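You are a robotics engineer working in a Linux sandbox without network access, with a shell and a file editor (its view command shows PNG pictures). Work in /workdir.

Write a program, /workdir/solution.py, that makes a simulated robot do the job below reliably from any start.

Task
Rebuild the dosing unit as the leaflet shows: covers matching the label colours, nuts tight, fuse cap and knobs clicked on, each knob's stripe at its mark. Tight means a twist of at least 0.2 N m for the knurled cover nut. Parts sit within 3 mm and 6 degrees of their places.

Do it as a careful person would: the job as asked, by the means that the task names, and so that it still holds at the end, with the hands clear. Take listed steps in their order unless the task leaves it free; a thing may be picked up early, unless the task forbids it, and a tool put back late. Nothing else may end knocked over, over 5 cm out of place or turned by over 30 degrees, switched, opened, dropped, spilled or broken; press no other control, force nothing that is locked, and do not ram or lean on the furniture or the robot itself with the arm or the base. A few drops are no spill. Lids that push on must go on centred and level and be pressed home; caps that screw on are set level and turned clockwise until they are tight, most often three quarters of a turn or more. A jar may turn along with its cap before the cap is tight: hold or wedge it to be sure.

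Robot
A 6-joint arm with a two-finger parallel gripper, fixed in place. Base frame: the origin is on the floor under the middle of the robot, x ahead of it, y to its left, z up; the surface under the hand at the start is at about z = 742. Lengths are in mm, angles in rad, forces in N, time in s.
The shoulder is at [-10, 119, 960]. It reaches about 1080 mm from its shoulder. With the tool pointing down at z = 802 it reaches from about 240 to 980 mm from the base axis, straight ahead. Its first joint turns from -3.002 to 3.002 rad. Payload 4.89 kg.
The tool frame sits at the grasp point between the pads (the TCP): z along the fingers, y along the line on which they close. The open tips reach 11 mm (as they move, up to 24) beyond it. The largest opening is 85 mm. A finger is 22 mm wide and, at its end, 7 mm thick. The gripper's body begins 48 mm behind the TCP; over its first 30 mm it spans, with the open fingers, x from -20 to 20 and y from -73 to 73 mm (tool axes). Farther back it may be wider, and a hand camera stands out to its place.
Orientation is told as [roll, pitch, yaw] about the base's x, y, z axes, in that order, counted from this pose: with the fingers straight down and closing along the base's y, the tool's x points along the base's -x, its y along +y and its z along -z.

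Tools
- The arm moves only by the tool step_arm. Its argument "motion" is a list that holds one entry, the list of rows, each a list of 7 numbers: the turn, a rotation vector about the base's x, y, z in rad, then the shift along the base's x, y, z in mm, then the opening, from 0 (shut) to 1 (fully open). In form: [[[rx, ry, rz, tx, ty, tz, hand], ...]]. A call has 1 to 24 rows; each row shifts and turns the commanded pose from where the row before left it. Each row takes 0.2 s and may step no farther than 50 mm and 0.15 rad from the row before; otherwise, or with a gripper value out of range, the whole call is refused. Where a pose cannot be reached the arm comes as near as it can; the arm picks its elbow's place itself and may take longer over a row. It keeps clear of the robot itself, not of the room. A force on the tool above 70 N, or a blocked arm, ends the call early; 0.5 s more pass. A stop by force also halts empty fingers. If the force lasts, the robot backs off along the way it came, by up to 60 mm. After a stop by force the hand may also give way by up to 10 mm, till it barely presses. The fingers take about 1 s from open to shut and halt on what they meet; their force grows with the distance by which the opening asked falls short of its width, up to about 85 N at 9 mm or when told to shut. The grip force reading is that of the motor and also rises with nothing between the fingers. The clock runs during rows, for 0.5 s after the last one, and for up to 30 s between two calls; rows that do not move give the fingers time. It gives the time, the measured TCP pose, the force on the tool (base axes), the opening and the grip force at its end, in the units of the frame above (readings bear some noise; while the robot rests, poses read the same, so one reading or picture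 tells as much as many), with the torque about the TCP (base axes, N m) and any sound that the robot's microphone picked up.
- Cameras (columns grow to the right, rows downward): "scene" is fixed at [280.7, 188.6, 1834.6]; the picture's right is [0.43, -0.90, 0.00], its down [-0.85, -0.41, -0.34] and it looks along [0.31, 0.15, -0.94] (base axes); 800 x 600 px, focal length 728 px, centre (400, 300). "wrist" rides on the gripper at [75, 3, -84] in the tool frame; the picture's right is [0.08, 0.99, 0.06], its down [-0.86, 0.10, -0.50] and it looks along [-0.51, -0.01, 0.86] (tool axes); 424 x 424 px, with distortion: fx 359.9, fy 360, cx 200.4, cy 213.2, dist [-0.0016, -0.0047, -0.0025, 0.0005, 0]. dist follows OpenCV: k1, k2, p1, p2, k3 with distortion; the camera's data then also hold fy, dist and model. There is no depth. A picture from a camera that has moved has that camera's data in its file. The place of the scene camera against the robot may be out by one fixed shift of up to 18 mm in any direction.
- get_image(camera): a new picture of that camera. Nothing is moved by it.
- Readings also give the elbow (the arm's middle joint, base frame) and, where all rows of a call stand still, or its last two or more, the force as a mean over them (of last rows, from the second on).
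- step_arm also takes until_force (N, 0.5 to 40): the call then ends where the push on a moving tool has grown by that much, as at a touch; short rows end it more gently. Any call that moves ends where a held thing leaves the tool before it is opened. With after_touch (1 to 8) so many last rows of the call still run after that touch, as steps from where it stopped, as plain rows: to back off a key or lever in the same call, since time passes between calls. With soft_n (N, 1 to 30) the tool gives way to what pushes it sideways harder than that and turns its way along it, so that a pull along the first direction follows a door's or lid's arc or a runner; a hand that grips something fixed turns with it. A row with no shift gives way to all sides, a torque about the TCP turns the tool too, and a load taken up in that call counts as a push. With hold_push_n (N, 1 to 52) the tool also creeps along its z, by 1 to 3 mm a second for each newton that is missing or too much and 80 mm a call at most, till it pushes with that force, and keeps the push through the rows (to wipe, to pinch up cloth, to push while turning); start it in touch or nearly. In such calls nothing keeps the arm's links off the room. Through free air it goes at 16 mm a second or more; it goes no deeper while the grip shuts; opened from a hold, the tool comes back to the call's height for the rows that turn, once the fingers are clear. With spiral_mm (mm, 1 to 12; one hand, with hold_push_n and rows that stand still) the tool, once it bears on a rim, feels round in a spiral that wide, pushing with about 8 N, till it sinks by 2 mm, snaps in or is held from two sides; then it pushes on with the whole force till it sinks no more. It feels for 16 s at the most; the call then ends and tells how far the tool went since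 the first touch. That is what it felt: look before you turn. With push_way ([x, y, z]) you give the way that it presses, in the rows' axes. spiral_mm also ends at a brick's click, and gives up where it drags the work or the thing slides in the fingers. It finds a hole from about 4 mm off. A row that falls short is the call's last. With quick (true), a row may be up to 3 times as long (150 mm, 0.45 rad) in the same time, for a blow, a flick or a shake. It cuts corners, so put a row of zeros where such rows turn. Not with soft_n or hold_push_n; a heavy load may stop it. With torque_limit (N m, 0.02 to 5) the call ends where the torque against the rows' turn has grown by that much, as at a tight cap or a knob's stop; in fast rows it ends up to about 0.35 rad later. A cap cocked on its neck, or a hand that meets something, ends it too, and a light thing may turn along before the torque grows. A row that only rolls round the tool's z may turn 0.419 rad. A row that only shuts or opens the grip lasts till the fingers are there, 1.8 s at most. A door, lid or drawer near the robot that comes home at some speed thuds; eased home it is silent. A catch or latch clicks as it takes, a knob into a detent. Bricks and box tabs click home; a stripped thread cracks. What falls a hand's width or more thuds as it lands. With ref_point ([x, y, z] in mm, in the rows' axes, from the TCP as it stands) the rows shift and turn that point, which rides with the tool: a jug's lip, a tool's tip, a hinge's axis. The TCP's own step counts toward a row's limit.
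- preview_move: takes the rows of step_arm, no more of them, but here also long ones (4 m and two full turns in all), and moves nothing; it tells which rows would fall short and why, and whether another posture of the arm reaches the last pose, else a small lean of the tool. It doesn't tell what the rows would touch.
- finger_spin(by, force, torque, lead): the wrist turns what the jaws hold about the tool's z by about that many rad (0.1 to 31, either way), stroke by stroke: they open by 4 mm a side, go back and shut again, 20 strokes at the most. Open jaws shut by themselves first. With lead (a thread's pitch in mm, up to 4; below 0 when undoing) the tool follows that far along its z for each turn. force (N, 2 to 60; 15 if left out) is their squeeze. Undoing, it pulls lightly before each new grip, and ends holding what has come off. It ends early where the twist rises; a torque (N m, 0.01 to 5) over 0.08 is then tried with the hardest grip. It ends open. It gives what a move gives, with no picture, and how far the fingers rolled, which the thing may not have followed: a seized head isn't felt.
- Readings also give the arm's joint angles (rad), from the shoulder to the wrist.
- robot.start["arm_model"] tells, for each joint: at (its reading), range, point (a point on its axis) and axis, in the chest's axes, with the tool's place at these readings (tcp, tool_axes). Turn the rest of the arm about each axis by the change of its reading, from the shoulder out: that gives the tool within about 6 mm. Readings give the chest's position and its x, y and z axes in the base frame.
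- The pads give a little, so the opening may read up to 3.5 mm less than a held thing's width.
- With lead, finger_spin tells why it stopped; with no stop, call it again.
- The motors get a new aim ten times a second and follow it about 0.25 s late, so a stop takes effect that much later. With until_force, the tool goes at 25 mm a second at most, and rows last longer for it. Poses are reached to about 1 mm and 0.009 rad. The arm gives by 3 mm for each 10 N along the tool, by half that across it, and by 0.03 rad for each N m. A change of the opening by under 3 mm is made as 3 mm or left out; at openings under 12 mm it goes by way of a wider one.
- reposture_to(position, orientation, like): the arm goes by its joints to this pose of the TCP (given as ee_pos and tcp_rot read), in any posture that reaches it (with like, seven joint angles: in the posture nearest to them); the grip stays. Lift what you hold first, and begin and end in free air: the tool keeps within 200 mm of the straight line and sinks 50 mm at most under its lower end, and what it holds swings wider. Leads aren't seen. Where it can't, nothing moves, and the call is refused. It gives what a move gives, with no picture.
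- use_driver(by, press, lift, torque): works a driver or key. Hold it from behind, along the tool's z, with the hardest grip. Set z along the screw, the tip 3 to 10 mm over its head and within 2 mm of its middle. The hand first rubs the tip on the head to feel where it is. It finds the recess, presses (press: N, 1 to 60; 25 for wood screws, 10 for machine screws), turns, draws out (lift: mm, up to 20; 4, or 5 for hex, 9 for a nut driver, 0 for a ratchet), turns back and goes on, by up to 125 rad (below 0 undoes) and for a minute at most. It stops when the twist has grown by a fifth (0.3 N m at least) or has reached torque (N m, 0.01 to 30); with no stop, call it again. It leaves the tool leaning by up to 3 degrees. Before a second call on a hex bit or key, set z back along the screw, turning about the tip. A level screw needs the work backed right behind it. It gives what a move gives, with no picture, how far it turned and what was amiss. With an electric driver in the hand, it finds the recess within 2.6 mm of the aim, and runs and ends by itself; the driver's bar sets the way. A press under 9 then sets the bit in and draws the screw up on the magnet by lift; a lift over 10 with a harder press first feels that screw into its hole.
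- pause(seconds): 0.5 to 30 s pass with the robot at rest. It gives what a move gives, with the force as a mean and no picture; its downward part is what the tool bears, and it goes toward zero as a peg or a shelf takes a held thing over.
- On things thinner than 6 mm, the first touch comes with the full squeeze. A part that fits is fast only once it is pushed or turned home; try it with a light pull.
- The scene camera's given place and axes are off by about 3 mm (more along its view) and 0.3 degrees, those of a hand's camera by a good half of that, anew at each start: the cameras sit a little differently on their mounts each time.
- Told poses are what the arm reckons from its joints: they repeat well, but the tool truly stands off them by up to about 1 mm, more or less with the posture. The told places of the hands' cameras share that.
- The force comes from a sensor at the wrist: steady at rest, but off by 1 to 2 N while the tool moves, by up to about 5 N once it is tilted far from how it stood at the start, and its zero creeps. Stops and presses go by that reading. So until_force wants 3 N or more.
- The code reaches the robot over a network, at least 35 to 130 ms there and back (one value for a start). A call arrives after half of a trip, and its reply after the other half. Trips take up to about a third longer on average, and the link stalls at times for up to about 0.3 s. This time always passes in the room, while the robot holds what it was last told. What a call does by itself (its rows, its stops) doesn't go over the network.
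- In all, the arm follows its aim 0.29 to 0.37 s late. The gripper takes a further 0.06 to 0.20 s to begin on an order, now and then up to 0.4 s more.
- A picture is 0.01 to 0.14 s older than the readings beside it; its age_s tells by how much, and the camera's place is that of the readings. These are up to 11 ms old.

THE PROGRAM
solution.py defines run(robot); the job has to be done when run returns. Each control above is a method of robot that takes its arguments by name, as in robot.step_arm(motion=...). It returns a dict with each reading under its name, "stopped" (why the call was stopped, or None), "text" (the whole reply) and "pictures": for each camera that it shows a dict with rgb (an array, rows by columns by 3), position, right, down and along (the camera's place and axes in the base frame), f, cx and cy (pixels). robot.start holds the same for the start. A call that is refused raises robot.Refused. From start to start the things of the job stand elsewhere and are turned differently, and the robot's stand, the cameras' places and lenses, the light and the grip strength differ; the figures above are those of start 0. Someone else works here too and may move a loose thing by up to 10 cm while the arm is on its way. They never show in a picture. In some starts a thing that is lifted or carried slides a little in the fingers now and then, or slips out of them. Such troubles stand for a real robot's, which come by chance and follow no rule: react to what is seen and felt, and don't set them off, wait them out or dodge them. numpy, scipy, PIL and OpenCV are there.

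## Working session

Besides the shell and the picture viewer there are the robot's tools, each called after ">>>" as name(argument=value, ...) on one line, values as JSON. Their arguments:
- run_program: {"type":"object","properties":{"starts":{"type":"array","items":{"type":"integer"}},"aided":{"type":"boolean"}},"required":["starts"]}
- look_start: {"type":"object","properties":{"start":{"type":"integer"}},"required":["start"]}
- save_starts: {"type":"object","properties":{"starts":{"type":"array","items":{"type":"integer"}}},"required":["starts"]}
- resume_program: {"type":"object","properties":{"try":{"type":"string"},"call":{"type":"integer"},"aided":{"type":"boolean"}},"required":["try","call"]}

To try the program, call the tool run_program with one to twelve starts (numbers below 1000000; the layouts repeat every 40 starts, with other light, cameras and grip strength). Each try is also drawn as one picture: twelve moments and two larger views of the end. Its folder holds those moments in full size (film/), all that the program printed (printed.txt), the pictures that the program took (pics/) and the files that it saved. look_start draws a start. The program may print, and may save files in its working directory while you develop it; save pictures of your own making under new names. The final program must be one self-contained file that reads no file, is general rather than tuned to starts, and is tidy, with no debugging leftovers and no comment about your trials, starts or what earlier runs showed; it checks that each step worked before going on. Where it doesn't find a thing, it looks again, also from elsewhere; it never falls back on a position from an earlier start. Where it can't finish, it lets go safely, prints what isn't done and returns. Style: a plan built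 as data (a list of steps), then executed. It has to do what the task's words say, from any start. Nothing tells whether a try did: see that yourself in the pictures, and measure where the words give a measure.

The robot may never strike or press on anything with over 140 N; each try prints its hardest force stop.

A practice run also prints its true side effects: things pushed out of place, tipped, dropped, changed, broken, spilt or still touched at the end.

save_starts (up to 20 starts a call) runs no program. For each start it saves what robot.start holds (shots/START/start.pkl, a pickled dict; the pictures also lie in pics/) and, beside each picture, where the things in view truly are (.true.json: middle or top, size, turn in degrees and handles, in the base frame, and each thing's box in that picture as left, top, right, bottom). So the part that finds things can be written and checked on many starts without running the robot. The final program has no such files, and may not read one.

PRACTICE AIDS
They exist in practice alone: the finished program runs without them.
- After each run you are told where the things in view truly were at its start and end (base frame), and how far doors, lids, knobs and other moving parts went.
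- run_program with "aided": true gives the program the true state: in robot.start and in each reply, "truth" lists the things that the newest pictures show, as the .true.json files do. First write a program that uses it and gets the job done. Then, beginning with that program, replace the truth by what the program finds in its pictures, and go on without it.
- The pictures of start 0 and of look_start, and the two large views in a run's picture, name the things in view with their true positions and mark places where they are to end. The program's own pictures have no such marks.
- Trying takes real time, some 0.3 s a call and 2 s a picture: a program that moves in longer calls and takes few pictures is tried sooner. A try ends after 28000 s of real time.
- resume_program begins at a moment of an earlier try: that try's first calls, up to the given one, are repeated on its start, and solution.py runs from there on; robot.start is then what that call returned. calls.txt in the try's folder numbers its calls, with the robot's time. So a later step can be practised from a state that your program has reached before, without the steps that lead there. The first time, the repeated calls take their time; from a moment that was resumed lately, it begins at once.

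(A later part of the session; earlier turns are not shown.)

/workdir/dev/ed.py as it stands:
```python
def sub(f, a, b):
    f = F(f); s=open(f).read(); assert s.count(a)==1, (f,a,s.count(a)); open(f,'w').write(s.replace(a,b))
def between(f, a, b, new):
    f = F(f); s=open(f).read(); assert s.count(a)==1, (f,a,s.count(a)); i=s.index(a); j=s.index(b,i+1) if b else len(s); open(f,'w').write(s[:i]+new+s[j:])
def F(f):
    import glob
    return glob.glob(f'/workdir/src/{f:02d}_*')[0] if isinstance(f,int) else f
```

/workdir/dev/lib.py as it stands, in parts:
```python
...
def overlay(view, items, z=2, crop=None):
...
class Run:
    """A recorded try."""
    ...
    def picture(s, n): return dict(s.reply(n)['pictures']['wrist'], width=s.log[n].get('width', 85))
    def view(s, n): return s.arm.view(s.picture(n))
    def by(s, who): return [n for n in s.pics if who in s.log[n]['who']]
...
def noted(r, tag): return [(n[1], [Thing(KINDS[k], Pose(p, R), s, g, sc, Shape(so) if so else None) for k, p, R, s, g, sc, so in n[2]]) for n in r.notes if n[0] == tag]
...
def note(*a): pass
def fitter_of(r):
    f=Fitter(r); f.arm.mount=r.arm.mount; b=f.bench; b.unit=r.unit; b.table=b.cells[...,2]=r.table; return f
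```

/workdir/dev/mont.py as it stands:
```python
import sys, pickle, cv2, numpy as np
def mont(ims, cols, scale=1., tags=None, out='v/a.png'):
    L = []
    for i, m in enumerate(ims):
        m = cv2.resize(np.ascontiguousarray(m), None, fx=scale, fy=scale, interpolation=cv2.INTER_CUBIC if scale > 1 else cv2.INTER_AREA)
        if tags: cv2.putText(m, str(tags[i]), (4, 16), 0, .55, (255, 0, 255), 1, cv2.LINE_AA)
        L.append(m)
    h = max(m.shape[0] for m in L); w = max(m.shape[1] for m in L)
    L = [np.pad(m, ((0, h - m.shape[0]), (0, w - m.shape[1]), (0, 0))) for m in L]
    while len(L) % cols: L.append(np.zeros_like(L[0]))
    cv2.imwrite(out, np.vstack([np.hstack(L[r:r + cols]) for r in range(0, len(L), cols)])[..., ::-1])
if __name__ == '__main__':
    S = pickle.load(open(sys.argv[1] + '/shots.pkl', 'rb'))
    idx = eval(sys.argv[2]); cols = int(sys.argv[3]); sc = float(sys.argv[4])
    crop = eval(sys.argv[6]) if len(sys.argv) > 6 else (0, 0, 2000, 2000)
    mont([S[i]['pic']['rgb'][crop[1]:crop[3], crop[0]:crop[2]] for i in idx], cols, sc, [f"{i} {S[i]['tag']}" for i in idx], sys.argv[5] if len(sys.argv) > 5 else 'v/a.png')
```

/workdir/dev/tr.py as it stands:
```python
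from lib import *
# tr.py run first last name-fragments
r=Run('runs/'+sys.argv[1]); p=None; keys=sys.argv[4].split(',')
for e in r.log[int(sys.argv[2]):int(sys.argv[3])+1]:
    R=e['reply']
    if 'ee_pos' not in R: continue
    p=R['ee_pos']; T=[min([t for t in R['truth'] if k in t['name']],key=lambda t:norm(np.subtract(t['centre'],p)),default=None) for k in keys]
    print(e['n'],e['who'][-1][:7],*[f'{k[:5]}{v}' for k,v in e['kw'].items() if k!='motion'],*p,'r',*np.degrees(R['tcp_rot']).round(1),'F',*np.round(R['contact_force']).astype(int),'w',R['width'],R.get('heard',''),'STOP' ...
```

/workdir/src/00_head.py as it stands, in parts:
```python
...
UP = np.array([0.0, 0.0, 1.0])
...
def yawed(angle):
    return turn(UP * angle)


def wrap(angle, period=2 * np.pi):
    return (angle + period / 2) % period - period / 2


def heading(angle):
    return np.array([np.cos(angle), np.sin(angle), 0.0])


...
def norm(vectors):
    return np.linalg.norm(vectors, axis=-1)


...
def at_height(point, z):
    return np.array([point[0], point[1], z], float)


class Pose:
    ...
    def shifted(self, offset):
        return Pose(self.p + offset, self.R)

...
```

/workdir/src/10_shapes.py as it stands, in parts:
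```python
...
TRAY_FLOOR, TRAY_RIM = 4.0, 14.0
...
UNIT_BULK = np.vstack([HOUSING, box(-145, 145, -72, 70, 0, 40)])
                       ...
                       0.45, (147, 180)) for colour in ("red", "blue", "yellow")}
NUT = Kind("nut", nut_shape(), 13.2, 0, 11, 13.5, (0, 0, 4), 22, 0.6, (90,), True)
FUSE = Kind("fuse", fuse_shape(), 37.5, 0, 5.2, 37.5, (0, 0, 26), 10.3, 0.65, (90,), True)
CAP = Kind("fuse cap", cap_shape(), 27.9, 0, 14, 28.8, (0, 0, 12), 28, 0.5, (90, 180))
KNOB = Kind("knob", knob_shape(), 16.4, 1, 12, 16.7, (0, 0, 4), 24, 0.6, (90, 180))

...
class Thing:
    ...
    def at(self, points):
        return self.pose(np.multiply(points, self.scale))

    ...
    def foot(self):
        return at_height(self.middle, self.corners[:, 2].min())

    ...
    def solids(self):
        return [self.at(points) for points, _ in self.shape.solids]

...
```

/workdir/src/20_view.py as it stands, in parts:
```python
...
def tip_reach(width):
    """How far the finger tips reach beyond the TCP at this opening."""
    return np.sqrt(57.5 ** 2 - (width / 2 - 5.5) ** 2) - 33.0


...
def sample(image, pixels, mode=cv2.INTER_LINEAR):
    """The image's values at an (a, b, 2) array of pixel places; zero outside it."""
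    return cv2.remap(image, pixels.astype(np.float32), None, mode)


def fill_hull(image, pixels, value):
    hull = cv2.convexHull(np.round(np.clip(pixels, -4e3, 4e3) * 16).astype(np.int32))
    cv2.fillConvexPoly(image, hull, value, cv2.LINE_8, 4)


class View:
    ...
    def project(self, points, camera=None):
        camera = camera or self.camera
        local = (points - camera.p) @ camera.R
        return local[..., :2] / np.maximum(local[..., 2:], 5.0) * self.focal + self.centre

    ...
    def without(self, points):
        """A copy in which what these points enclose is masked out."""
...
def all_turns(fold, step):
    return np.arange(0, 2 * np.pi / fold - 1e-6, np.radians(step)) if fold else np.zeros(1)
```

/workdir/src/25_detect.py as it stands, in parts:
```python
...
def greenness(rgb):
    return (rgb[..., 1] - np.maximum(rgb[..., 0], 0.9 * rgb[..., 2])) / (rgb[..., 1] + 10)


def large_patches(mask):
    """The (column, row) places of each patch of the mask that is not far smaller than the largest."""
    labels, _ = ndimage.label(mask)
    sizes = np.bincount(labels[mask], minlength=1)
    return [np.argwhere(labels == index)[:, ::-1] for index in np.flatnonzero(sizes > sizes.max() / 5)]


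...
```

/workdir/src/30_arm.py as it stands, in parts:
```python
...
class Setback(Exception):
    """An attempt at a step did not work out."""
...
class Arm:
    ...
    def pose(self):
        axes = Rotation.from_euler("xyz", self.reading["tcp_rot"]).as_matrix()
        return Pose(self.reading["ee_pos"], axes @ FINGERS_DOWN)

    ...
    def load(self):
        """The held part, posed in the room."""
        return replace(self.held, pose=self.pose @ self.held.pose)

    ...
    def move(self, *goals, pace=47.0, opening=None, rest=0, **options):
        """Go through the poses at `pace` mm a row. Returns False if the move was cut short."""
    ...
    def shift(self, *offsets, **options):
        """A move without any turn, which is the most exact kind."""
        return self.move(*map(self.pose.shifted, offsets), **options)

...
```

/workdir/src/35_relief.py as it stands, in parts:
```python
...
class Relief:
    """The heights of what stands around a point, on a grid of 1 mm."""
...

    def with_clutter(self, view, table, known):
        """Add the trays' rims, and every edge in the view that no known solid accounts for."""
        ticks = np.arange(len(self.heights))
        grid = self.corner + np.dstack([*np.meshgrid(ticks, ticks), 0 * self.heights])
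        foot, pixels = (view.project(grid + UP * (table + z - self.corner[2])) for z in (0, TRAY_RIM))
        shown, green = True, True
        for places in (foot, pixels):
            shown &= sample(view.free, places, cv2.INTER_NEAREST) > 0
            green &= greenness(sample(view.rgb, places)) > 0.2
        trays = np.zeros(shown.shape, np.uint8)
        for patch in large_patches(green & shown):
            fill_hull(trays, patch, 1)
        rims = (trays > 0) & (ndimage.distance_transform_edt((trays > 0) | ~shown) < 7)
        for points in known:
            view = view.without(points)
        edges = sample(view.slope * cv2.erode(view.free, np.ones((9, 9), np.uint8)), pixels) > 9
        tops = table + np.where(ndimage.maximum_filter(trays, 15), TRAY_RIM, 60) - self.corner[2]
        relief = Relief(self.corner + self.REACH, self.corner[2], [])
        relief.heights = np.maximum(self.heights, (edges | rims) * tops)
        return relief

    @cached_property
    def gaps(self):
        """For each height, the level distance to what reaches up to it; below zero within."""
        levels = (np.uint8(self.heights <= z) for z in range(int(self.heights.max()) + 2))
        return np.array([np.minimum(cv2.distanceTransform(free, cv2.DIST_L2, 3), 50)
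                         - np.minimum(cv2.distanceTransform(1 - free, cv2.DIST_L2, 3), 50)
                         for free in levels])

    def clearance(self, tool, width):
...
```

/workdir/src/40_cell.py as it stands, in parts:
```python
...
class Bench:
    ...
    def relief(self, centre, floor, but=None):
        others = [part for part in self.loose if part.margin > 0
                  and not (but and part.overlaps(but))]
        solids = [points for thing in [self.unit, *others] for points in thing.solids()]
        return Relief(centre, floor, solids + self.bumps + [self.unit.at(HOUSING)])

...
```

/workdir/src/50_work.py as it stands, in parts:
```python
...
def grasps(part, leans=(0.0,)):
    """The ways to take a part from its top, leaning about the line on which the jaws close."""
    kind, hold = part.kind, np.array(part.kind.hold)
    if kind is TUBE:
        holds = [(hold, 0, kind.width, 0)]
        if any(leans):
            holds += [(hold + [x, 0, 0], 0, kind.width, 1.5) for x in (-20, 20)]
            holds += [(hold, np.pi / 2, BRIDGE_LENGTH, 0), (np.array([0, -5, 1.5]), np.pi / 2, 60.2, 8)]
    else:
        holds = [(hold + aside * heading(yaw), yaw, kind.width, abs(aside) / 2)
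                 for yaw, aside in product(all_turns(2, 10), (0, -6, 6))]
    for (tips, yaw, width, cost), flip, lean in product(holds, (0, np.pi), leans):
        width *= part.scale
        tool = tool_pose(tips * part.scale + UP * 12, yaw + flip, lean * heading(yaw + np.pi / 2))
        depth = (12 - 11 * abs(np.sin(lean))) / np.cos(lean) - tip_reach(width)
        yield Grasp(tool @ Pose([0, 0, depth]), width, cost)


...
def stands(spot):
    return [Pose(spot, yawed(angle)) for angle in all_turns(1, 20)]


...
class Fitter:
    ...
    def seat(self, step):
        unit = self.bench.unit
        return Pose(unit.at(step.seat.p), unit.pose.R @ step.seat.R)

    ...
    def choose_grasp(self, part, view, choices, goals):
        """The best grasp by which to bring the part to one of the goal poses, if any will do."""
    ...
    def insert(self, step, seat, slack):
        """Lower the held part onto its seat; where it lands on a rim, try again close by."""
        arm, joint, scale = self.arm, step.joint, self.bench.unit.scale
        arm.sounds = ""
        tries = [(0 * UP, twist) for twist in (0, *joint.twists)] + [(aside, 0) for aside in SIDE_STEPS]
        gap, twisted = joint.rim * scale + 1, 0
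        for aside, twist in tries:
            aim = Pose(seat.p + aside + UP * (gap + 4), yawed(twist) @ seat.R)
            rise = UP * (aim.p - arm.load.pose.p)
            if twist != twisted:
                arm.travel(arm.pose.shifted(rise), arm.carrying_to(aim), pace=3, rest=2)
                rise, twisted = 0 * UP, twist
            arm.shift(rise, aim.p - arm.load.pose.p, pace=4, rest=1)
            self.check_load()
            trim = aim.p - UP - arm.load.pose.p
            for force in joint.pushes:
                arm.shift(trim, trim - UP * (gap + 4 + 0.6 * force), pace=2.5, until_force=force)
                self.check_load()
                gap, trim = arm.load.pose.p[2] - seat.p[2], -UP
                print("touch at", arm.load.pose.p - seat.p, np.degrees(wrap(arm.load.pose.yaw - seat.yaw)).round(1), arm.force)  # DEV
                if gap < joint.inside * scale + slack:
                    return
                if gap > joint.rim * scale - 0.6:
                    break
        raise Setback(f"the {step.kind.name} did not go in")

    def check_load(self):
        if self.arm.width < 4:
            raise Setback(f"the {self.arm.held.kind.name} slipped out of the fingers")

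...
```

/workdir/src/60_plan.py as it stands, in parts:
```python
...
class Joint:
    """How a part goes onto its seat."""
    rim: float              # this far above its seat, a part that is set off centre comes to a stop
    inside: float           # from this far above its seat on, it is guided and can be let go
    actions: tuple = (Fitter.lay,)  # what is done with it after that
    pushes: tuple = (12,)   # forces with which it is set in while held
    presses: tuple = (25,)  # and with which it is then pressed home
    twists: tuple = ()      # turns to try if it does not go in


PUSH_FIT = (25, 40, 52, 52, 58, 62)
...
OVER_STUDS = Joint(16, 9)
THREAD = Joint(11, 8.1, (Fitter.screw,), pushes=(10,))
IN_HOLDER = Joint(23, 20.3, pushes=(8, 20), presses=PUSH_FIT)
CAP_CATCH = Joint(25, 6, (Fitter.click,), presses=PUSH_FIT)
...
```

```bash
cd /workdir; python3 - <<'E'
import sys; sys.path.insert(0,'dev')
from lib import *
r=Run('runs/022_start1027')
R=r.log[273]['reply']; r.arm.reading=R; T=r.arm.pose
ims=[]
for n in (267,270):
    v=r.view(n); im=np.ascontiguousarray(np.uint8(np.clip(v.rgb,0,255)))
    for s in (-1,1):
        pts=v.project(T([[x,s*(R['width']/2+y),tip_reach(21.5)] for x,y in ((-11,0),(11,0),(11,7),(-11,7))]))
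        cv2.polylines(im,[np.int32(pts)],True,(255,0,255))
    ims.append(im)
ims.append(r.picture(286)['rgb'])
cv2.imwrite('v/a.png',np.hstack(ims)[...,::-1])
for n in (272,273,274,278,286):
    print(n,[(t['name'].split()[-1],*np.round(t['centre'],1).tolist(),t['tilt']) for t in r.log[n]['reply']['truth'] if t['centre'][1]<300])
E
```

```text
272 [('fuse', 554.0, 27.0, 757.0, 0), ('knob', 648.0, 111.0, 747.0, 0), ('nut', 466.0, 200.0, 746.0, 0)]
273 [('fuse', 602.0, 62.0, 757.0, 0), ('knob', 667.0, 163.0, 747.0, 0), ('nut', 467.0, 202.0, 746.0, 0)]
274 [('fuse', 1026.0, 278.0, 421.0, 7), ('knob', 671.0, 186.0, 750.0, 85), ('nut', 403.0, -100.0, 745.0, 90)]
278 [('knob', 671.0, 186.0, 750.0, 85), ('nut', 403.0, -100.0, 745.0, 90)]
286 [('knob', 671.0, 186.0, 750.0, 85), ('nut', 403.0, -100.0, 745.0, 90)]
```

View /workdir/v/a.png

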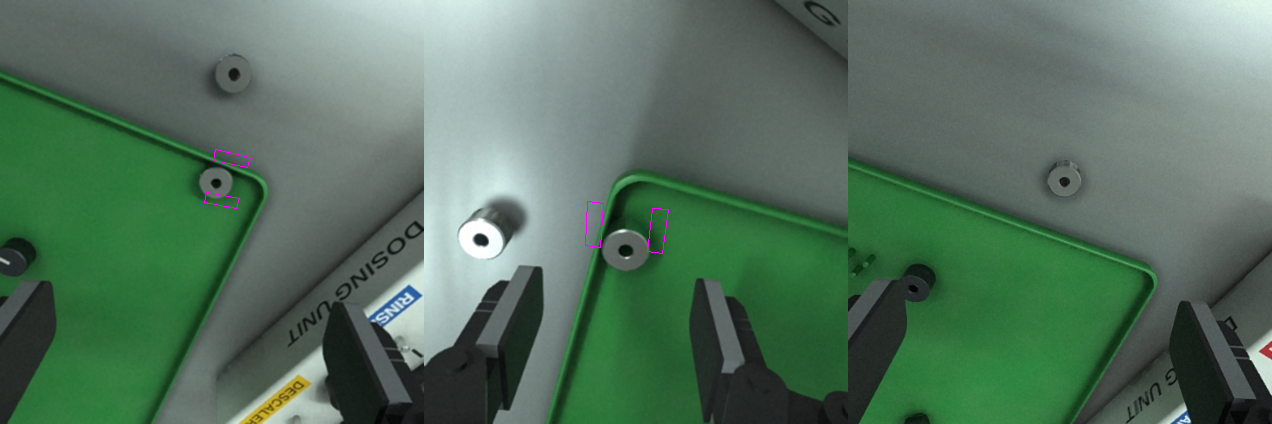

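```bash
cd /workdir; python3 dev/tr.py 022_start1026 112 120 hub | cut -c1-150; grep -B12 "missed the hub" runs/022_start1026/printed.txt | grep -E "^(grasp|pregrasp)"; python3 dev/tr.py 022_start1030 128 136 hub | cut -c1-150;  grep -B12 "missed the hub" runs/022_start1030/printed.txt | grep -E "^(grasp|pregrasp)"; awk '/^===== fuse/{c++} c==1' runs/022_start1023/printed.txt | grep -v "^  #" | head -14 | cut -c1-170; python3 dev/tr.py 022_start1023 329 340 fuse,unit | cut -c1-150
```

```text
112 fly 624.3 673.7 878.4 r -0.1 0.0 40.5 F 0 0 0 w 50.4   | 624 674 753 -130 0 |
113 fly until15 623.9 673.3 825.6 r -0.1 0.1 40.6 F -1 0 -1 w 50.4   | 624 674 753 -130 0 |
115 pick 623.5 673.3 808.5 r 0.3 0.0 40.9 F 0 0 -1 w 21.1   | 687 691 753 -125 0 |
116 pick until8 623.3 673.1 781.3 r 0.3 0.0 40.9 F 0 0 -1 w 21.1   | 687 691 753 -125 0 |
117 grip 623.4 673.3 781.6 r 0.0 0.1 40.9 F 0 0 0 w 0.0   | 687 691 753 -125 0 |
118 grip 623.4 673.3 781.6 r 0.0 0.1 40.9 F 0 0 0 w 20.8   | 687 691 753 -125 0 |
119 recover 623.6 672.9 821.1 r 0.0 0.1 40.9 F -1 0 -1 w 20.8   | 687 691 753 -125 0 |
120 fly 623.5 673.1 878.3 r 0.0 0.1 40.9 F 0 0 -1 w 20.8   | 687 691 753 -125 0 |
grasp 36.0 lean 0.0 cost 0.0 gaps [50.0, 50.0]
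pregrasp 0.81 [0.03 0.23 0.  ] 0.5
128 fly 596.6 571.2 882.2 r 0.0 -0.1 21.6 F 0 0 0 w 50.4   | 597 572 758 -157 0 |
129 fly until15 596.3 570.9 829.6 r 0.0 -0.1 21.1 F 0 0 0 w 50.4   | 597 572 758 -157 0 |
131 pick 596.0 570.8 812.2 r 0.1 -0.1 64.6 F 0 0 0 w 20.5   | 681 537 758 -154 0 |
132 pick until8 597.0 571.4 784.1 r -0.3 0.2 64.6 F 0 0 1 w 20.5   | 681 537 758 -154 0 |
133 grip 597.0 571.4 784.2 r -0.3 0.2 64.6 F 0 0 0 w 0.0   | 681 537 758 -154 0 |
134 grip 597.0 571.4 784.2 r -0.3 0.2 64.6 F 0 0 0 w 20.0   | 681 537 758 -154 0 |
135 recover 597.0 571.0 824.3 r -0.3 0.2 64.6 F 0 0 0 w 20.0   | 681 537 758 -154 0 |
136 fly 596.5 570.7 882.4 r -0.3 0.2 64.6 F 0 0 0 w 20.0   | 681 537 758 -154 0 |
grasp 35.9 lean 0.0 cost 0.0 gaps [50.0, 50.0]
pregrasp 0.6 [-0.2  0.2  0. ] 43.4
===== fuse [ 48. -58.   0.]
locate fuse 0.88 [ 536.35 -341.95  742.67] (0.85, array([ 535.73, -341.88,  742.67]), 0)
examined 4 0.73 [ 536.19 -342.03  742.67] 0
grasp 36.0 lean 0.0 cost 0.0 gaps [50.0, 50.0]
pregrasp 0.8 [-0.04  0.39  0.  ] -1.8
slide fits [(0.68, -0.0), (0.72, -0.1), (0.64, 0.0), (0.57, 8.3), (0.57, 8.4), (0.32, 10.3)]
held 0.67 [-0.04 -0.08  0.  ] 0.0
unit 0.58 [-0.27  0.26  0.  ] -0.03
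touch at [ 0.63 -0.03 21.42] 0.3 [-0.2  0.  -0.5]
touch at [ 1.21 -0.3  21.72] 0.3 [-0.1  0.2 -0.2]
touch at [ 0.51  0.6  21.72] 0.3 [-0.7 -0.5  0.5]
touch at [-0.09  1.2  21.42] 0.3 [ 0.1 -0.2 -0.3]
touch at [-0.6   0.37 21.52] 0.3 [-0.5  0.  -1. ]
touch at [-0.07 -1.21 21.62] 0.3 [-0.8 -0.4 -0.6]
330 fly 536.7 -341.5 881.9 r 0.0 0.1 -48.1 F 0 0 -1 w 50.3   | 536 -342 760 -98 0 | 647 48 782 4 0 |
331 fly until15 536.2 -341.9 836.2 r 0.1 -0.1 -47.8 F 0 0 0 w 50.3   | 536 -342 760 -98 0 | 647 48 782 4 0 |
333 pick 536.1 -342.0 819.3 r 0.1 0.0 -49.7 F -1 0 0 w 18.4   | 536 -342 760 -98 0 | 647 48 782 4 0 |
334 pick until8 535.9 -341.2 792.0 r 0.1 0.0 -49.7 F 0 -1 0 w 18.4   | 536 -342 760 -98 0 | 647 48 782 4 0 |
335 grip 535.8 -341.2 792.0 r 0.1 0.0 -49.7 F 0 0 0 w 9.5   | 536 -342 760 -98 0 | 647 48 782 4 0 |
336 fly 695.7 -4.0 905.5 r 0.0 0.2 -15.9 F 0 -1 -1 w 9.5   | 696 -4 874 -64 0 | 647 48 782 4 0 |
337 fly until15 694.5 -1.5 884.0 r -0.1 0.2 -15.9 F -1 0 -1 w 9.5   | 695 -2 852 -64 0 | 647 48 782 4 0 |
339 shift 695.4 -1.9 870.9 r -0.1 0.2 -15.9 F 0 0 0 w 9.5   | 696 -2 839 -64 0 | 647 48 782 4 0 |
340 shift until8 695.6 -2.1 865.7 r 0.0 0.1 -15.9 F 0 0 0 w 9.5  STOP | 696 -2 834 -64 0 | 647 48 782 4 0 |
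```

```bash
cd /workdir; cat > dev/fuse.py <<'E'
import glob,re,sys
for d in sorted(glob.glob('runs/*')):
    if not any(d[5:].startswith(p) for p in sys.argv[1:]): continue
    try: t=open(d+'/printed.txt').read()
    except Exception: continue
    if '===== fuse [' not in t: continue
    m=re.findall(r'calib \S+ \[[^]]*\] (\S+)',t); s=float(m[-1]) if m else 1
    t=t.split('===== fuse [')[1].split('=====')[0]
    T=[list(map(float,m.split())) for m in re.findall(r'touch at \[([^]]*)\]',t)]
    if not T: continue
    P=re.findall(r'pressed (\d+)',t)
    print(d[5:8],d[-4:],round(s,2),'n',len(T),[round(x[2]-23*s,1) for x in T[:3]],'last',T[-1][:2],round(T[-1][2]-23*s,1),'P',P[-1:] ,len(P),re.findall(r'top at (\S+)',t)[-1:])
E
python3 dev/fuse.py 01 022; python3 - <<'E'
import sys; sys.path.insert(0,'dev')
from lib import *
ims=[]
for d in ('022_start1023','022_start1031','018_start1011','022_start1022'):
    r=Run('runs/'+d)
    n,(f,u)=[x for x in noted(r,'hover') if x[1][0].kind is FUSE][0]
    v=r.view(n); g=replace(f,pose=f.pose.shifted(-28*UP),shape=f.shape)
    im=overlay(v,[f,u],4); c=np.int32(v.project(f.pose.p-8*UP)*4)
    ims.append(im[c[1]-200:c[1]+200,c[0]-150:c[0]+150])
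cv2.imwrite('v/a.png',np.hstack(ims)[...,::-1])
E
```

```text
014 1000 0.97 n 6 [-1.5, 0.8, -0.3] last [-0.42, -0.97] -19.2 P [] 0 ['-1.2']
014 1015 0.99 n 68 [-1.3, -0.7, -1.2] last [1.59, -0.68] -0.4 P [] 0 []
016 1002 0.94 n 1 [-3.0] last [0.16, -0.74] -3.0 P ['40'] 2 ['-0.2']
016 1010 0.95 n 5 [-0.2, 0.6, -0.0] last [-1.45, -0.17] -3.6 P ['25'] 1 ['0.3']
016 1028 0.95 n 5 [-0.6, -0.5, -0.5] last [0.26, 0.4] -3.9 P ['52'] 4 ['-0.4']
016 1032 0.98 n 1 [-22.2] last [-0.17, 0.4] -22.2 P [] 0 ['-0.3']
018 1004 1.05 n 2 [-2.1, -24.3] last [0.87, -0.16] -24.3 P [] 0 ['0.1']
018 1006 0.94 n 5 [-0.2, 0.3, 0.5] last [-0.6, -0.6] -3.0 P ['40'] 2 ['0.6']
018 1007 1.02 n 1 [-3.1] last [0.69, -0.06] -3.1 P ['40'] 2 ['-0.1']
018 1008 1.01 n 2 [-0.8, -21.7] last [-0.36, -0.29] -21.7 P [] 0 ['-0.5']
018 1011 0.96 n 24 [-0.3, -0.2, -0.2] last [0.48, -0.63] -5.2 P ['40'] 2 ['0.5']
018 1012 0.93 n 4 [-0.5, -0.2, -0.4] last [-0.01, 0.74] -3.2 P ['40'] 2 ['0.4']
018 1013 1.05 n 1 [-4.2] last [0.28, -0.1] -4.2 P ['40'] 2 ['0.3']
018 1014 1.0 n 1 [-3.8] last [0.76, 0.41] -3.8 P ['62'] 6 ['0.8']
018 1015 0.99 n 2 [-1.2, -4.0] last [0.62, 0.54] -4.0 P ['40'] 2 ['0.5']
018 1037 0.95 n 1 [-3.4] last [0.46, -0.18] -3.4 P [] 0 ['0.7']
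022 1022 0.93 n 1 [-4.1] last [-0.55, -0.65] -4.1 P ['25'] 1 ['-0.0']
022 1023 0.94 n 136 [-0.3, 0.0, 0.0] last [1.33, -0.78] 0.8 P [] 0 []
022 1024 0.94 n 6 [0.2, 0.4, 0.1] last [-0.5, 0.2] -5.9 P ['40'] 2 ['-0.0']
022 1025 0.99 n 2 [-0.8, -3.6] last [1.38, -0.84] -3.6 P ['58'] 5 ['0.2']
022 1026 1.01 n 1 [-2.8] last [0.45, 0.38] -2.8 P ['40'] 2 ['-0.4']
022 1029 0.99 n 1 [-4.4] last [0.87, -0.27] -4.4 P ['40'] 2 ['0.3']
022 1030 0.94 n 1 [-4.3] last [0.27, -0.34] -4.3 P ['40'] 2 ['0.5']
022 1031 1.03 n 8 [-0.8, -0.9, -0.4] last [-0.3, -0.01] -4.7 P ['62'] 6 ['1.6']
022 1033 0.95 n 1 [-3.1] last [0.08, 0.09] -3.1 P ['40'] 2 ['0.2']
022 1034 1.04 n 1 [-3.8] last [0.4, 0.04] -3.8 P ['40'] 2 ['-0.4']
022 1035 0.98 n 1 [-3.4] last [0.29, 0.03] -3.4 P [] 0 ['0.4']
```

View /workdir/v/a.png

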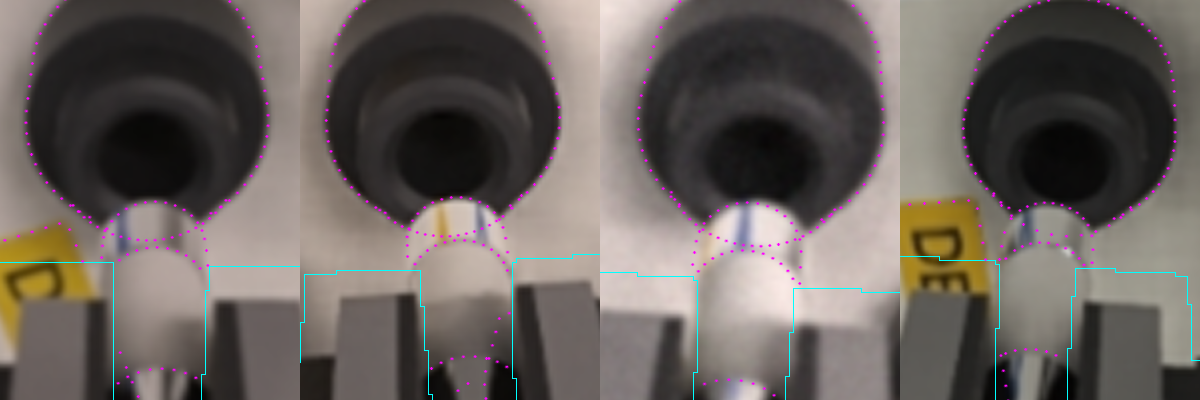

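```bash
cd /workdir; cat > solution.py <<'E'
def run(robot):
    def show(r): print(r['time_s'], r['ee_pos'], r['contact_force'], r['width'], {k: v for k, v in r.items() if k not in ('time_s','ee_pos','tcp_rot','contact_force','moment','width','grasp_force','text','pictures','joint angles','elbow','chest position','chest axes','truth','arm_model',"joints allow a turn about the tool's z of")}, [(t['centre'], t['yaw'], t['tilt']) for t in r.get('truth', []) if 'ceramic' in t['name'] or 'unit' in t['name']])
    show(robot.start)
    show(robot.step_arm(motion=[[[0]*7]*8], hold_push_n=20, spiral_mm=3))
E
for d in 022_start1023 022_start1031 018_start1011 022_start1024; do awk '/^===== fuse \[/{c++} c==1' runs/$d/printed.txt | grep -m1 -B1 "touch at" | head -1 | cut -c1-60; done
```

```text
  #340 insert/shift 14 {'until_force': 8} t875.1 [695.6, -2.
  #517 insert/shift 15 {'until_force': 8} t1206.8 [600.2, 21
  #372 insert/shift 14 {'until_force': 8} t893.0 [557.6, 398
  #352 insert/shift 14 {'until_force': 8} t913.1 [440.2, 308
```

>>> resume_program(try="022_start1023", call=340, aided=true)

```text
start 1023: the program ran to its end; ended at 892 s after 1 calls; force stops 0; side effects: dosing fuse is still touched; picture: runs/023_start1023/film.png
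truly, at the start (base frame, mm): white dosing unit middle [647.0, 47.0, 782.0], turned 4.0 degrees; cream squeeze tube middle [876.0, 275.0, 753.0], turned -63.0 degrees; orange roller hub middle [752.0, 230.0, 755.0], turned -172.0 degrees; red pump cover middle [739.0, -233.0, 753.0], turned 155.0 degrees; cream squeeze tube middle [790.0, 402.0, 753.0], turned 0.0 degrees; orange roller hub middle [695.0, 438.0, 755.0], turned -104.0 degrees; blue pump cover middle [761.0, 304.0, 753.0], turned 84.0 degrees; cream squeeze tube middle [646.0, -224.0, 753.0], turned -118.0 degrees; orange roller hub middle [725.0, -304.0, 755.0], turned -118.0 degrees; yellow pump cover middle [877.0, 386.0, 753.0], turned -52.0 degrees; ceramic fuse middle [536.0, -342.0, 760.0], turned -98.0 degrees; knurled cover nut middle [682.0, 378.0, 749.0], turned 83.0 degrees; knurled cover nut middle [682.0, 345.0, 749.0], turned -24.0 degrees; black speed knob middle [611.0, -284.0, 750.0], turned -142.0 degrees; knurled cover nut middle [679.0, 248.0, 749.0], turned 59.0 degrees; knurled cover nut middle [459.0, -161.0, 745.0], turned -70.0 degrees
truly, at the end (base frame, mm): white dosing unit middle [647.0, 48.0, 782.0], turned 4.0 degrees; cream squeeze tube middle [646.0, 67.0, 805.0], turned 4.0 degrees; red pump cover middle [554.0, 72.0, 820.0], turned -176.0 degrees; cream squeeze tube middle [556.0, 61.0, 805.0], turned 3.0 degrees; blue pump cover middle [645.0, 77.0, 820.0], turned 4.0 degrees; cream squeeze tube middle [736.0, 72.0, 805.0], turned 4.0 degrees; yellow pump cover middle [735.0, 84.0, 820.0], turned 4.0 degrees; ceramic fuse middle [696.0, -2.0, 830.0], turned -69.0 degrees; knurled cover nut middle [606.0, 97.0, 828.0], turned 104.0 degrees; knurled cover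 nut middle [684.0, 59.0, 828.0], turned -11.0 degrees; knurled cover nut middle [696.0, 103.0, 828.0], turned 145.0 degrees; knurled cover nut middle [774.0, 64.0, 821.0], turned -43.0 degrees; knurled cover nut middle [593.0, 53.0, 828.0], turned 92.0 degrees; knurled cover nut middle [516.0, 91.0, 828.0], turned 168.0 degrees; black speed knob middle [544.0, -210.0, 750.0], turned 44.0 degrees; grey fuse cap middle [735.0, -389.0, 756.0], turned 135.0 degrees
875.1 [695.4, -2.2, 865.6] [-0.2, 0.0, -0.5] 9.5 {'stopped': "stopped in row 6: the force on the tool changed by as much as was asked; the commanded pose now lies on the row's line, as far along as the tool got", 'stopped in row 6': "the force on the tool changed by as much as was asked; the commanded pose now lies on the row's line, as far along as the tool got"} [([647.0, 48.0, 782.0], 4.0, 0), ([696.0, -2.0, 834.0], -64.0, 0)]
892.4 [694.4, -1.8, 860.9] [5.5, -2.7, 6.3] 9.5 {'stopped': None, 'mean force': [-1.11, -0.76, 7.03], 'the tool went since the first touch': [-1.0, 0.2, -4.8]} [([647.0, 48.0, 782.0], 4.0, 0), ([696.0, -2.0, 830.0], -69.0, 1)]
```

```bash
cd /workdir/dev; python3 - <<'E'
from ed import *
between(50,'            for force in joint.pushes:','        raise Setback(f"the {step.kind.name} did not go in")',
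'''            arm.shift(trim, trim - UP * (gap + 11), pace=2.5, until_force=joint.push)
            if joint.spiral and arm.load.pose.p[2] > entry:
                arm.move(rest=8, hold_push_n=20, spiral_mm=joint.spiral)
            self.check_load()
            print("touch at", arm.load.pose.p - seat.p, np.degrees(wrap(arm.load.pose.yaw - seat.yaw)).round(1), arm.force)  # DEV
            if arm.load.pose.p[2] < entry:
                return
            gap = arm.load.pose.p[2] - seat.p[2]
''')
sub(50,'''        gap, twisted = joint.rim * scale + 1, 0
''','''        entry = seat.p[2] + joint.inside * scale + slack
        gap, twisted = joint.rim * scale + 1, 0
''')
sub(60,'''    pushes: tuple = (12,)   # forces with which it is set in while held
    presses: tuple = (25,)  # and with which it is then pressed home
    twists: tuple = ()      # turns to try if it does not go in
''','''    push: float = 12        # the force with which it is set in while held
    presses: tuple = (25,)  # and those with which it is then pressed home
    twists: tuple = ()      # turns to try if it does not go in
    spiral: float = 0       # how far to feel around for a narrow hole
''')
sub(60,'pushes=(10,)','push=10')
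sub(60,'pushes=(8, 20), presses=PUSH_FIT','push=8, presses=PUSH_FIT, spiral=2.5')
E
cd ..; awk '/^===== hub/{c++} c==1' runs/022_start1031/printed.txt | grep -v "^  #" | cut -c1-110 | sed -E 's/ \[[^]]*\]$//' | tr -s ' ' | tr '\n' ';'; echo; for k in 2 3; do awk -v k=$k '/^===== hub/{c++} c==k' runs/022_start1031/printed.txt | awk '/=====/{n++} n==1' | grep -E "^(touch|held|unit)" | sed -n '1,3p;$p' | cut -c1-60; done; python3 dev/tr.py 022_start1031 116 124 hub,unit | cut -c1-150;  python3 dev/tr.py 022_start1031 176 181 hub,unit | cut -c1-150; grep -E "^(calib|top at)" runs/022_start1031/printed.txt | tr '\n' ' '
```

```text
===== hub;locate hub 0.7 [684.58 498.83 734.76] (0.87, array([684.41, 498.17, 734.76]), 0);grasp 35.7 lean 0.0 cost 0.0 gaps;pregrasp 0.81 [ 0.29 -0.39 0. ] -1.4;slide fits;held 0.81 [-0.15 0.18 -0. ] 0.0;unit 0.59 [0.41 0.36 0. ] -0.07;touch at [-0.85 -0.68 8.75] 0.0;touch at [ 0.12 0.59 11.55] 5.1;touch at [-0.66 -0.47 10.45] -5.0;touch at [-0.28 0.32 11.55] 10.2;touch at [-0.59 -0.23 10.24] -9.9;touch at [-0.67 -0.86 10.54] 15.1;touch at [-0.98 -0.55 10.14] -15.1;touch at [ 0.33 -0.78 11.84] 20.2;touch at [ 0.09 0.01 11.55] -20.3;touch at [ 0.24 0.17 11.94] 25.5;touch at [-0.14 -0.17 11.54] -25.4;touch at [-0.1 -0.05 11.84] 30.6;touch at [-0.04 -0.29 11.54] -30.9;touch at [-0.62 -0. 11.55] 36.1;touch at [ 0.15 -0.29 11.95] -36.0;touch at [-0.56 -0.01 11.75] 41.4;touch at [-0.31 -0.42 11.45] -41.1;touch at [ 0.79 -0.48 11.54] -0.3;touch at [ 0.96 0.9 11.34] -0.3;touch at [-0.71 -0.27 0.34] -0.3;top at 1.0 ;
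held 0.74 [-0.04 -0.1   0.  ] 0.0
unit 0.61 [ 0.59 -0.72  0.  ] 0.14
touch at [-0.97  0.2   9.06] -0.3 [-1.8 -0.8  1. ]
touch at [-0.73  0.39  0.06] -0.2 [ 0.4 -0.6  1.1]
held 0.73 [-0.01 -0.03 -0.  ] 0.0
unit 0.63 [-0.2  0.1  0. ] 0.03
touch at [-0.14  0.24 10.57] -0.4 [-0.7 -0.2  0.2]
touch at [-0.39 -0.63  0.17] -0.1 [-3.3 -0.8  2.2]
117 pick 684.9 497.5 803.9 r 0.3 0.0 76.9 F 0 0 2 w 20.6   | 685 498 750 -42 0 | 657 267 779 -91 0 |
118 pick until8 685.2 497.7 776.5 r -0.1 -0.2 76.9 F 0 0 1 w 20.6   | 685 498 750 -42 0 | 657 267 779 -91 0 |
119 grip 685.2 497.7 776.6 r -0.1 -0.2 76.9 F 0 0 1 w 12.2   | 685 498 750 -42 0 | 657 267 779 -91 0 |
120 fly 693.1 365.0 889.1 r -0.1 -0.2 28.8 F 0 0 0 w 12.2   | 693 365 862 -90 0 | 657 267 779 -91 0 |
121 fly until15 692.9 367.3 862.4 r -0.1 -0.2 28.9 F 0 0 0 w 12.2   | 693 367 835 -90 0 | 657 267 779 -91 0 |
123 shift 692.6 367.5 851.5 r -0.1 -0.2 28.9 F 0 0 0 w 12.2   | 693 367 824 -90 0 | 657 267 779 -91 0 |
124 shift until12 692.7 366.3 842.8 r 0.0 0.3 28.8 F -3 -1 0 w 12.2  STOP | 693 366 816 -90 1 | 657 267 779 -91 0 |
176 shift 693.7 367.0 849.4 r 0.0 -0.6 28.5 F 0 -1 0 w 12.2   | 694 367 822 -91 1 | 658 268 779 -91 0 |
177 shift until12 694.0 367.6 845.4 r 0.0 -0.5 28.5 F 1 -1 1 w 12.2  STOP | 694 367 819 -91 1 | 658 268 779 -91 0 |
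178 shift 692.8 368.5 849.6 r 0.0 -0.6 28.5 F 0 0 0 w 12.2   | 693 368 822 -91 1 | 658 268 779 -91 0 |
179 shift until12 692.2 366.5 834.4 r -0.2 -0.6 28.5 F 1 -3 3 w 12.2  STOP | 693 366 808 -91 1 | 658 268 779 -91 0 |
180 grip 692.0 367.7 834.2 r -0.2 -0.6 28.5 F 0 0 1 w 21.7   | 693 366 807 -91 0 | 658 268 779 -91 0 |
181 let_go 691.8 367.5 872.3 r -0.2 -0.6 28.5 F 0 0 0 w 21.7   | 693 366 807 -91 0 | 658 268 779 -91 0 |
calib 0.8787599235964881 [659.93 268.04 792.88] 1.0341853100054763 [ 1.59 -1.16  1.18] [-2.67  4.07 -1.46] calib 0.8535318940802339 [659.84 267.98 792.56] 1.030054820864867 [ 1.06 -0.85  1.41] [-1.86 -3.72  1.01] top at 1.1  top at 1.1  top at 0.9  top at 1.0  top at 1.2  top at 1.1  top at 1.1  top at 1.1  top at 1.1  top at 1.1  top at 1.1  top at 1.2  top at 20.3  top at 1.6  top at 2.6  top at 1.3 snap top at 2.1  top at 0.9 snap top at 1.0 snap top at 0.9 snap top at 2.2  top at 1.0 snap 
```

```bash
cd /workdir; python3 - <<'E'
import glob,re,numpy as np
o=[]
for d in sorted(glob.glob('runs/01[4-8]*')+glob.glob('runs/02[02]*')):
    t=open(d+'/printed.txt').read()
    T=[float(re.findall(r'top at (\S+)',s)[-1]) for s in t.split('=====')[1:] if 'top at' in s]
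    if len(T)>5: o.append((round(float(np.median(T)),1),min(T),max(T)))
print(sorted(o))
E
cat > dev/t_rim.py <<'E'
from lib import *
import re, io, contextlib
cases=[]
for d in sorted(glob.glob('runs/018*')+glob.glob('runs/022*')):
    L=open(d+'/printed.txt').read().split('\n')[:1000]; n=0
    for i,l in enumerate(L):
        m=re.match(r'  #(\d+)',l)
        if m: n=int(m.group(1))
        m=re.match(r'grasp \S+ lean 0.0 .* gaps \[(\S+), (\S+)\]',l)
        if m and float(m.group(2))<0 and float(m.group(1))>3: cases.append((d,n,l))
ims=[]
for d,n,l in cases[:int(sys.argv[2])][int(sys.argv[1]):]:
    r=Run(d); f=fitter_of(r); b=f.bench
    k,(p,)=[x for x in noted(r,'pregrasp') if x[0]>n][0]
    v=r.view(max(m for m in r.by('locate') if m<=n)); b.note(v)
    p=min(b.loose,key=lambda o:norm(o.middle-p.middle))
    print(d[-4:],n,p.kind.name,l[-12:],'->',end=' ')
    g=f.choose_grasp(p,v,grasps(p),stands(r.unit.pose.p+60*UP))
    known=b.relief(p.middle,p.foot[2]-0.5,but=p)
    c=known.with_clutter(v.without(b.unit.at(UNIT_BULK)),b.table,[q for t in [p,*b.loose] for q in t.solids()])
    t=np.arange(-45*3,45*3)/3; grid=at_height(p.middle,b.table+14)+np.dstack([*np.meshgrid(t,t),np.zeros((270,270))])
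    im=np.ascontiguousarray(np.uint8(np.clip(sample(v.rgb,v.project(grid))*1.2,0,255)))
    h=sample(np.float32(c.heights>5),(grid-c.corner)[...,:2])>.5
    im[cv2.morphologyEx(np.uint8(h),cv2.MORPH_GRADIENT,np.ones((2,2),np.uint8))>0]=(255,255,0)
    if g:
      for s in (-1,1):
        pts=(p.pose@g.tool)([[x,s*(g.opening/2+y),0] for x,y in ((-11,0),(11,0),(11,7),(-11,7))])
        cv2.polylines(im,[np.int32((pts-grid[0,0])[:,:2]*3)],True,(255,0,255))
    ims.append(im)
ims+=[0*ims[0]]*(-len(ims)%5)
cv2.imwrite('v/a.png',np.vstack([np.hstack(ims[i:i+5]) for i in range(0,len(ims),5)])[...,::-1])
print(len(cases))
E
python3 dev/t_rim.py 0 15 | cut -c1-100
```

```text
[(-1.0, -1.4, 0.4), (-0.8, -0.9, -0.4), (-0.6, -0.8, -0.3), (-0.5, -0.7, -0.1), (-0.5, -0.7, 0.0), (-0.5, -0.6, 0.1), (-0.4, -0.6, -0.0), (-0.4, -0.5, -0.2), (-0.4, -0.5, -0.1), (-0.3, -0.6, 0.3), (-0.3, -0.5, 0.1), (-0.2, -0.4, -0.0), (-0.2, -0.4, 0.2), (-0.2, -0.4, 0.3), (-0.2, -0.4, 0.3), (-0.1, -0.3, 0.1), (-0.1, -0.3, 0.1), (-0.1, -0.3, 0.4), (-0.1, -0.2, -0.0), (0.0, -0.3, 0.4), (0.0, -0.2, 0.3), (0.0, -0.2, 0.4), (0.1, -0.1, 0.2), (0.1, -0.1, 0.3), (0.1, -0.1, 0.4), (0.2, -0.0, 0.5), (0.2, -0.0, 0.5), (0.2, 0.0, 0.6), (0.2, 0.0, 0.7), (0.3, 0.0, 0.6), (0.3, 0.1, 0.4), (0.3, 0.2, 0.5), (0.4, 0.1, 0.6), (0.4, 0.2, 0.8), (0.5, 0.2, 0.7), (0.5, 0.4, 0.8), (1.0, 0.8, 1.1), (1.1, 0.9, 1.6)]
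1006 58 tube [50.0, -1.0] -> grasp 19.4 lean 0.0 cost 0 gaps [50.0, -1.0]
1007 40 tube [50.0, -1.0] -> grasp 19.2 lean 0.0 cost 0 gaps [50.0, -1.0]
1008 38 tube [50.0, -1.0] -> grasp 19.2 lean 0.0 cost 0 gaps [50.0, -1.0]
1008 71 tube [50.0, -1.0] -> grasp 19.2 lean 0.0 cost 0 gaps [50.0, -1.0]
1008 106 tube [50.0, -1.0] -> grasp 19.2 lean 0.0 cost 0 gaps [50.0, -1.0]
1009 236 nut [33.6, -3.3] -> grasp 10.9 lean 0.0 cost 0.0 gaps [31.8, -3.3]
1009 244 nut  [6.0, -3.8] -> grasp 9.4 lean 0.0 cost 3.0 gaps [27.6, -2.9]
1011 62 tube [50.0, -1.0] -> grasp 19.3 lean 0.0 cost 0 gaps [50.0, -1.0]
1011 99 tube [50.0, -1.0] -> grasp 19.4 lean 0.0 cost 0 gaps [50.0, -1.0]
1011 258 nut [35.5, -1.0] -> grasp 17.1 lean 0.0 cost 3.0 gaps [28.5, -1.0]
1012 66 tube [50.0, -1.9] -> grasp 15.6 lean 0.0 cost 0 gaps [50.0, -1.9]
1012 100 tube [50.0, -1.9] -> grasp 15.6 lean 0.0 cost 0 gaps [50.0, -1.9]
1012 266 nut [10.5, -1.0] -> grasp 19.9 lean 0.0 cost 0.0 gaps [10.5, -1.0]
1016 64 tube [50.0, -1.0] -> grasp 19.3 lean 0.0 cost 0 gaps [50.0, -1.0]
1024 273 nut [43.9, -1.0] -> grasp 19.9 lean 0.0 cost 0.0 gaps [43.9, -1.0]
24
```

View /workdir/v/a.png

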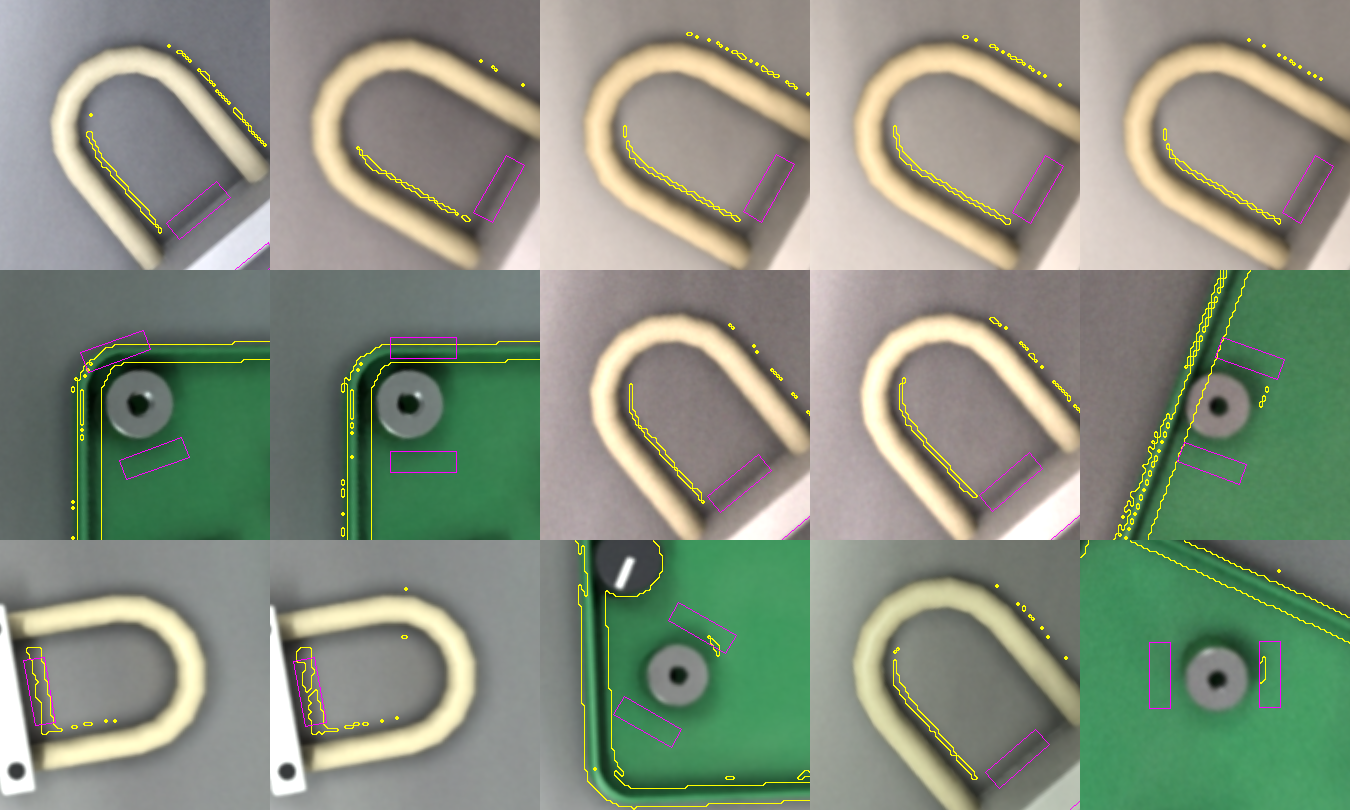

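```bash
cd /workdir/dev; python3 - <<'E'
from ed import *
between(35,'    def with_clutter(self','    @cached_property',
'''    def with_clutter(self, view, table, known):
        """Add the trays' rims, and every edge in the view that no known solid accounts for.

        All that lies beyond a rim counts as rim, so that none ever comes between the fingers.
        """
        ticks = np.arange(len(self.heights))
        grid = at_height(self.corner, table) + np.dstack([*np.meshgrid(ticks, ticks, 0)])
        low, high = view.project(grid), view.project(grid + TRAY_RIM * UP)
        shown, green = True, True
        for pixels in (low, high):
            shown &= sample(view.free, pixels, cv2.INTER_NEAREST) > 0
            green &= greenness(sample(view.rgb, pixels)) > 0.2
        trays = np.zeros(shown.shape, np.uint8)
        for patch in large_patches(green & shown):
            fill_hull(trays, patch, 1)
        inset = ndimage.distance_transform_edt(trays | ~shown)
        rims = shown & (inset < 5) if trays[self.REACH, self.REACH] else trays > 0
        for points in known:
            view = view.without(points)
        edges = sample(view.slope * cv2.erode(view.free, np.ones((13, 13), np.uint8)), high) > 9
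        by_tray = ndimage.maximum_filter(trays, 15) > 0
        tops = np.select([edges & ~by_tray, rims | edges & (inset > 12)], [60, TRAY_RIM])
        relief = Relief(self.corner + self.REACH, self.corner[2], [])
        relief.heights = np.maximum(self.heights, (tops > 0) * (table + tops - self.corner[2]))
        return relief

''')
sub(50,'''        holds = [(hold + aside * heading(yaw), yaw, kind.width, abs(aside) / 2)
                 for yaw, aside in product(all_turns(2, 10), (0, -6, 6))]''','''        offsets = np.array([[0, 0, 0], [0, 0, 2.5], [-5, 0, 2.5], [5, 0, 2.5]])
        holds = [(hold + yawed(yaw) @ offset, yaw, kind.width, norm(offset))
                 for yaw, offset in product(all_turns(2, 10), offsets)]''')
sub(10,'13.5, (0, 0, 4), 22','13.5, (0, 0, 1.3), 22')
sub(10,'16.7, (0, 0, 4), 24','16.7, (0, 0, 2.5), 24')
E
cd ..; python3 - <<'E'
s=open('dev/t_rim.py').read()
s=s.replace("if m and float(m.group(2))<0 and","if l.startswith('====='): kind=l\n        if m and 'tube' not in kind and float(m.group(2))<2.1 and")
open('dev/t_rim.py','w').write(s)
E
python3 dev/t_rim.py 0 20 | cut -c1-100
```

```text
1004 215 nut  [50.0, 1.4] -> grasp 25.1 lean 0.0 cost 5.6 gaps [50.0, 2.9]
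1006 201 nut  [50.0, 1.0] -> grasp 26.9 lean 0.0 cost 0.0 gaps [50.0, 1.0]
1007 299 nut s [4.8, 1.9] -> grasp 24.5 lean 0.0 cost 0.0 gaps [4.6, 1.0]
1009 236 nut [33.6, -3.3] -> grasp -5.2 lean 0.0 cost 5.6 gaps [30.7, -5.7]
1009 244 nut  [6.0, -3.8] -> grasp -5.2 lean 0.0 cost 5.6 gaps [30.7, -5.7]
1011 258 nut [35.5, -1.0] -> grasp 23.0 lean 0.0 cost 5.6 gaps [28.1, 1.4]
1011 306 nut  [18.0, 1.0] -> grasp 24.2 lean 0.0 cost 5.6 gaps [18.8, 2.7]
1012 266 nut [10.5, -1.0] -> grasp 32.6 lean 0.0 cost 0.0 gaps [7.8, 5.7]
1012 420 knob  [50.0, 1.9] -> grasp 23.9 lean 0.0 cost 5.6 gaps [50.0, 1.9]
1014 248 nut  [40.9, 1.4] -> grasp 34.7 lean 0.0 cost 0.0 gaps [34.4, 10.9]
1022 208 nut  [42.0, 1.0] -> grasp 23.9 lean 0.0 cost 5.6 gaps [43.0, 1.9]
1023 195 nut  [29.7, 1.0] -> grasp 23.8 lean 0.0 cost 5.6 gaps [29.7, 1.9]
1024 273 nut [43.9, -1.0] -> grasp 19.4 lean 0.0 cost 0.0 gaps [43.9, -1.0]
1025 207 nut [12.3, -1.0] -> grasp 25.1 lean 0.0 cost 0.0 gaps [5.7, 1.4]
1025 287 nut  [33.4, 1.0] -> grasp 14.6 lean 0.0 cost 0.0 gaps [33.4, 10.0]
1026 372 nut  [13.7, 1.4] -> grasp 30.7 lean 0.0 cost 2.5 gaps [10.5, 10.5]
1027 160 hub  [50.0, 1.4] -> grasp 35.5 lean 0.0 cost 0.0 gaps [50.0, 10.7]
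1027 267 nut [31.7, -2.9] -> grasp 5.8 lean 0.0 cost 5.6 gaps [43.9, 1.9]
1029 378 nut s [9.4, 1.4] -> grasp 36.0 lean 0.0 cost 0.0 gaps [50.0, 11.1]
1030 250 nut  [40.1, 1.0] -> grasp 23.8 lean 0.0 cost 5.6 gaps [39.2, 1.9]
22
```

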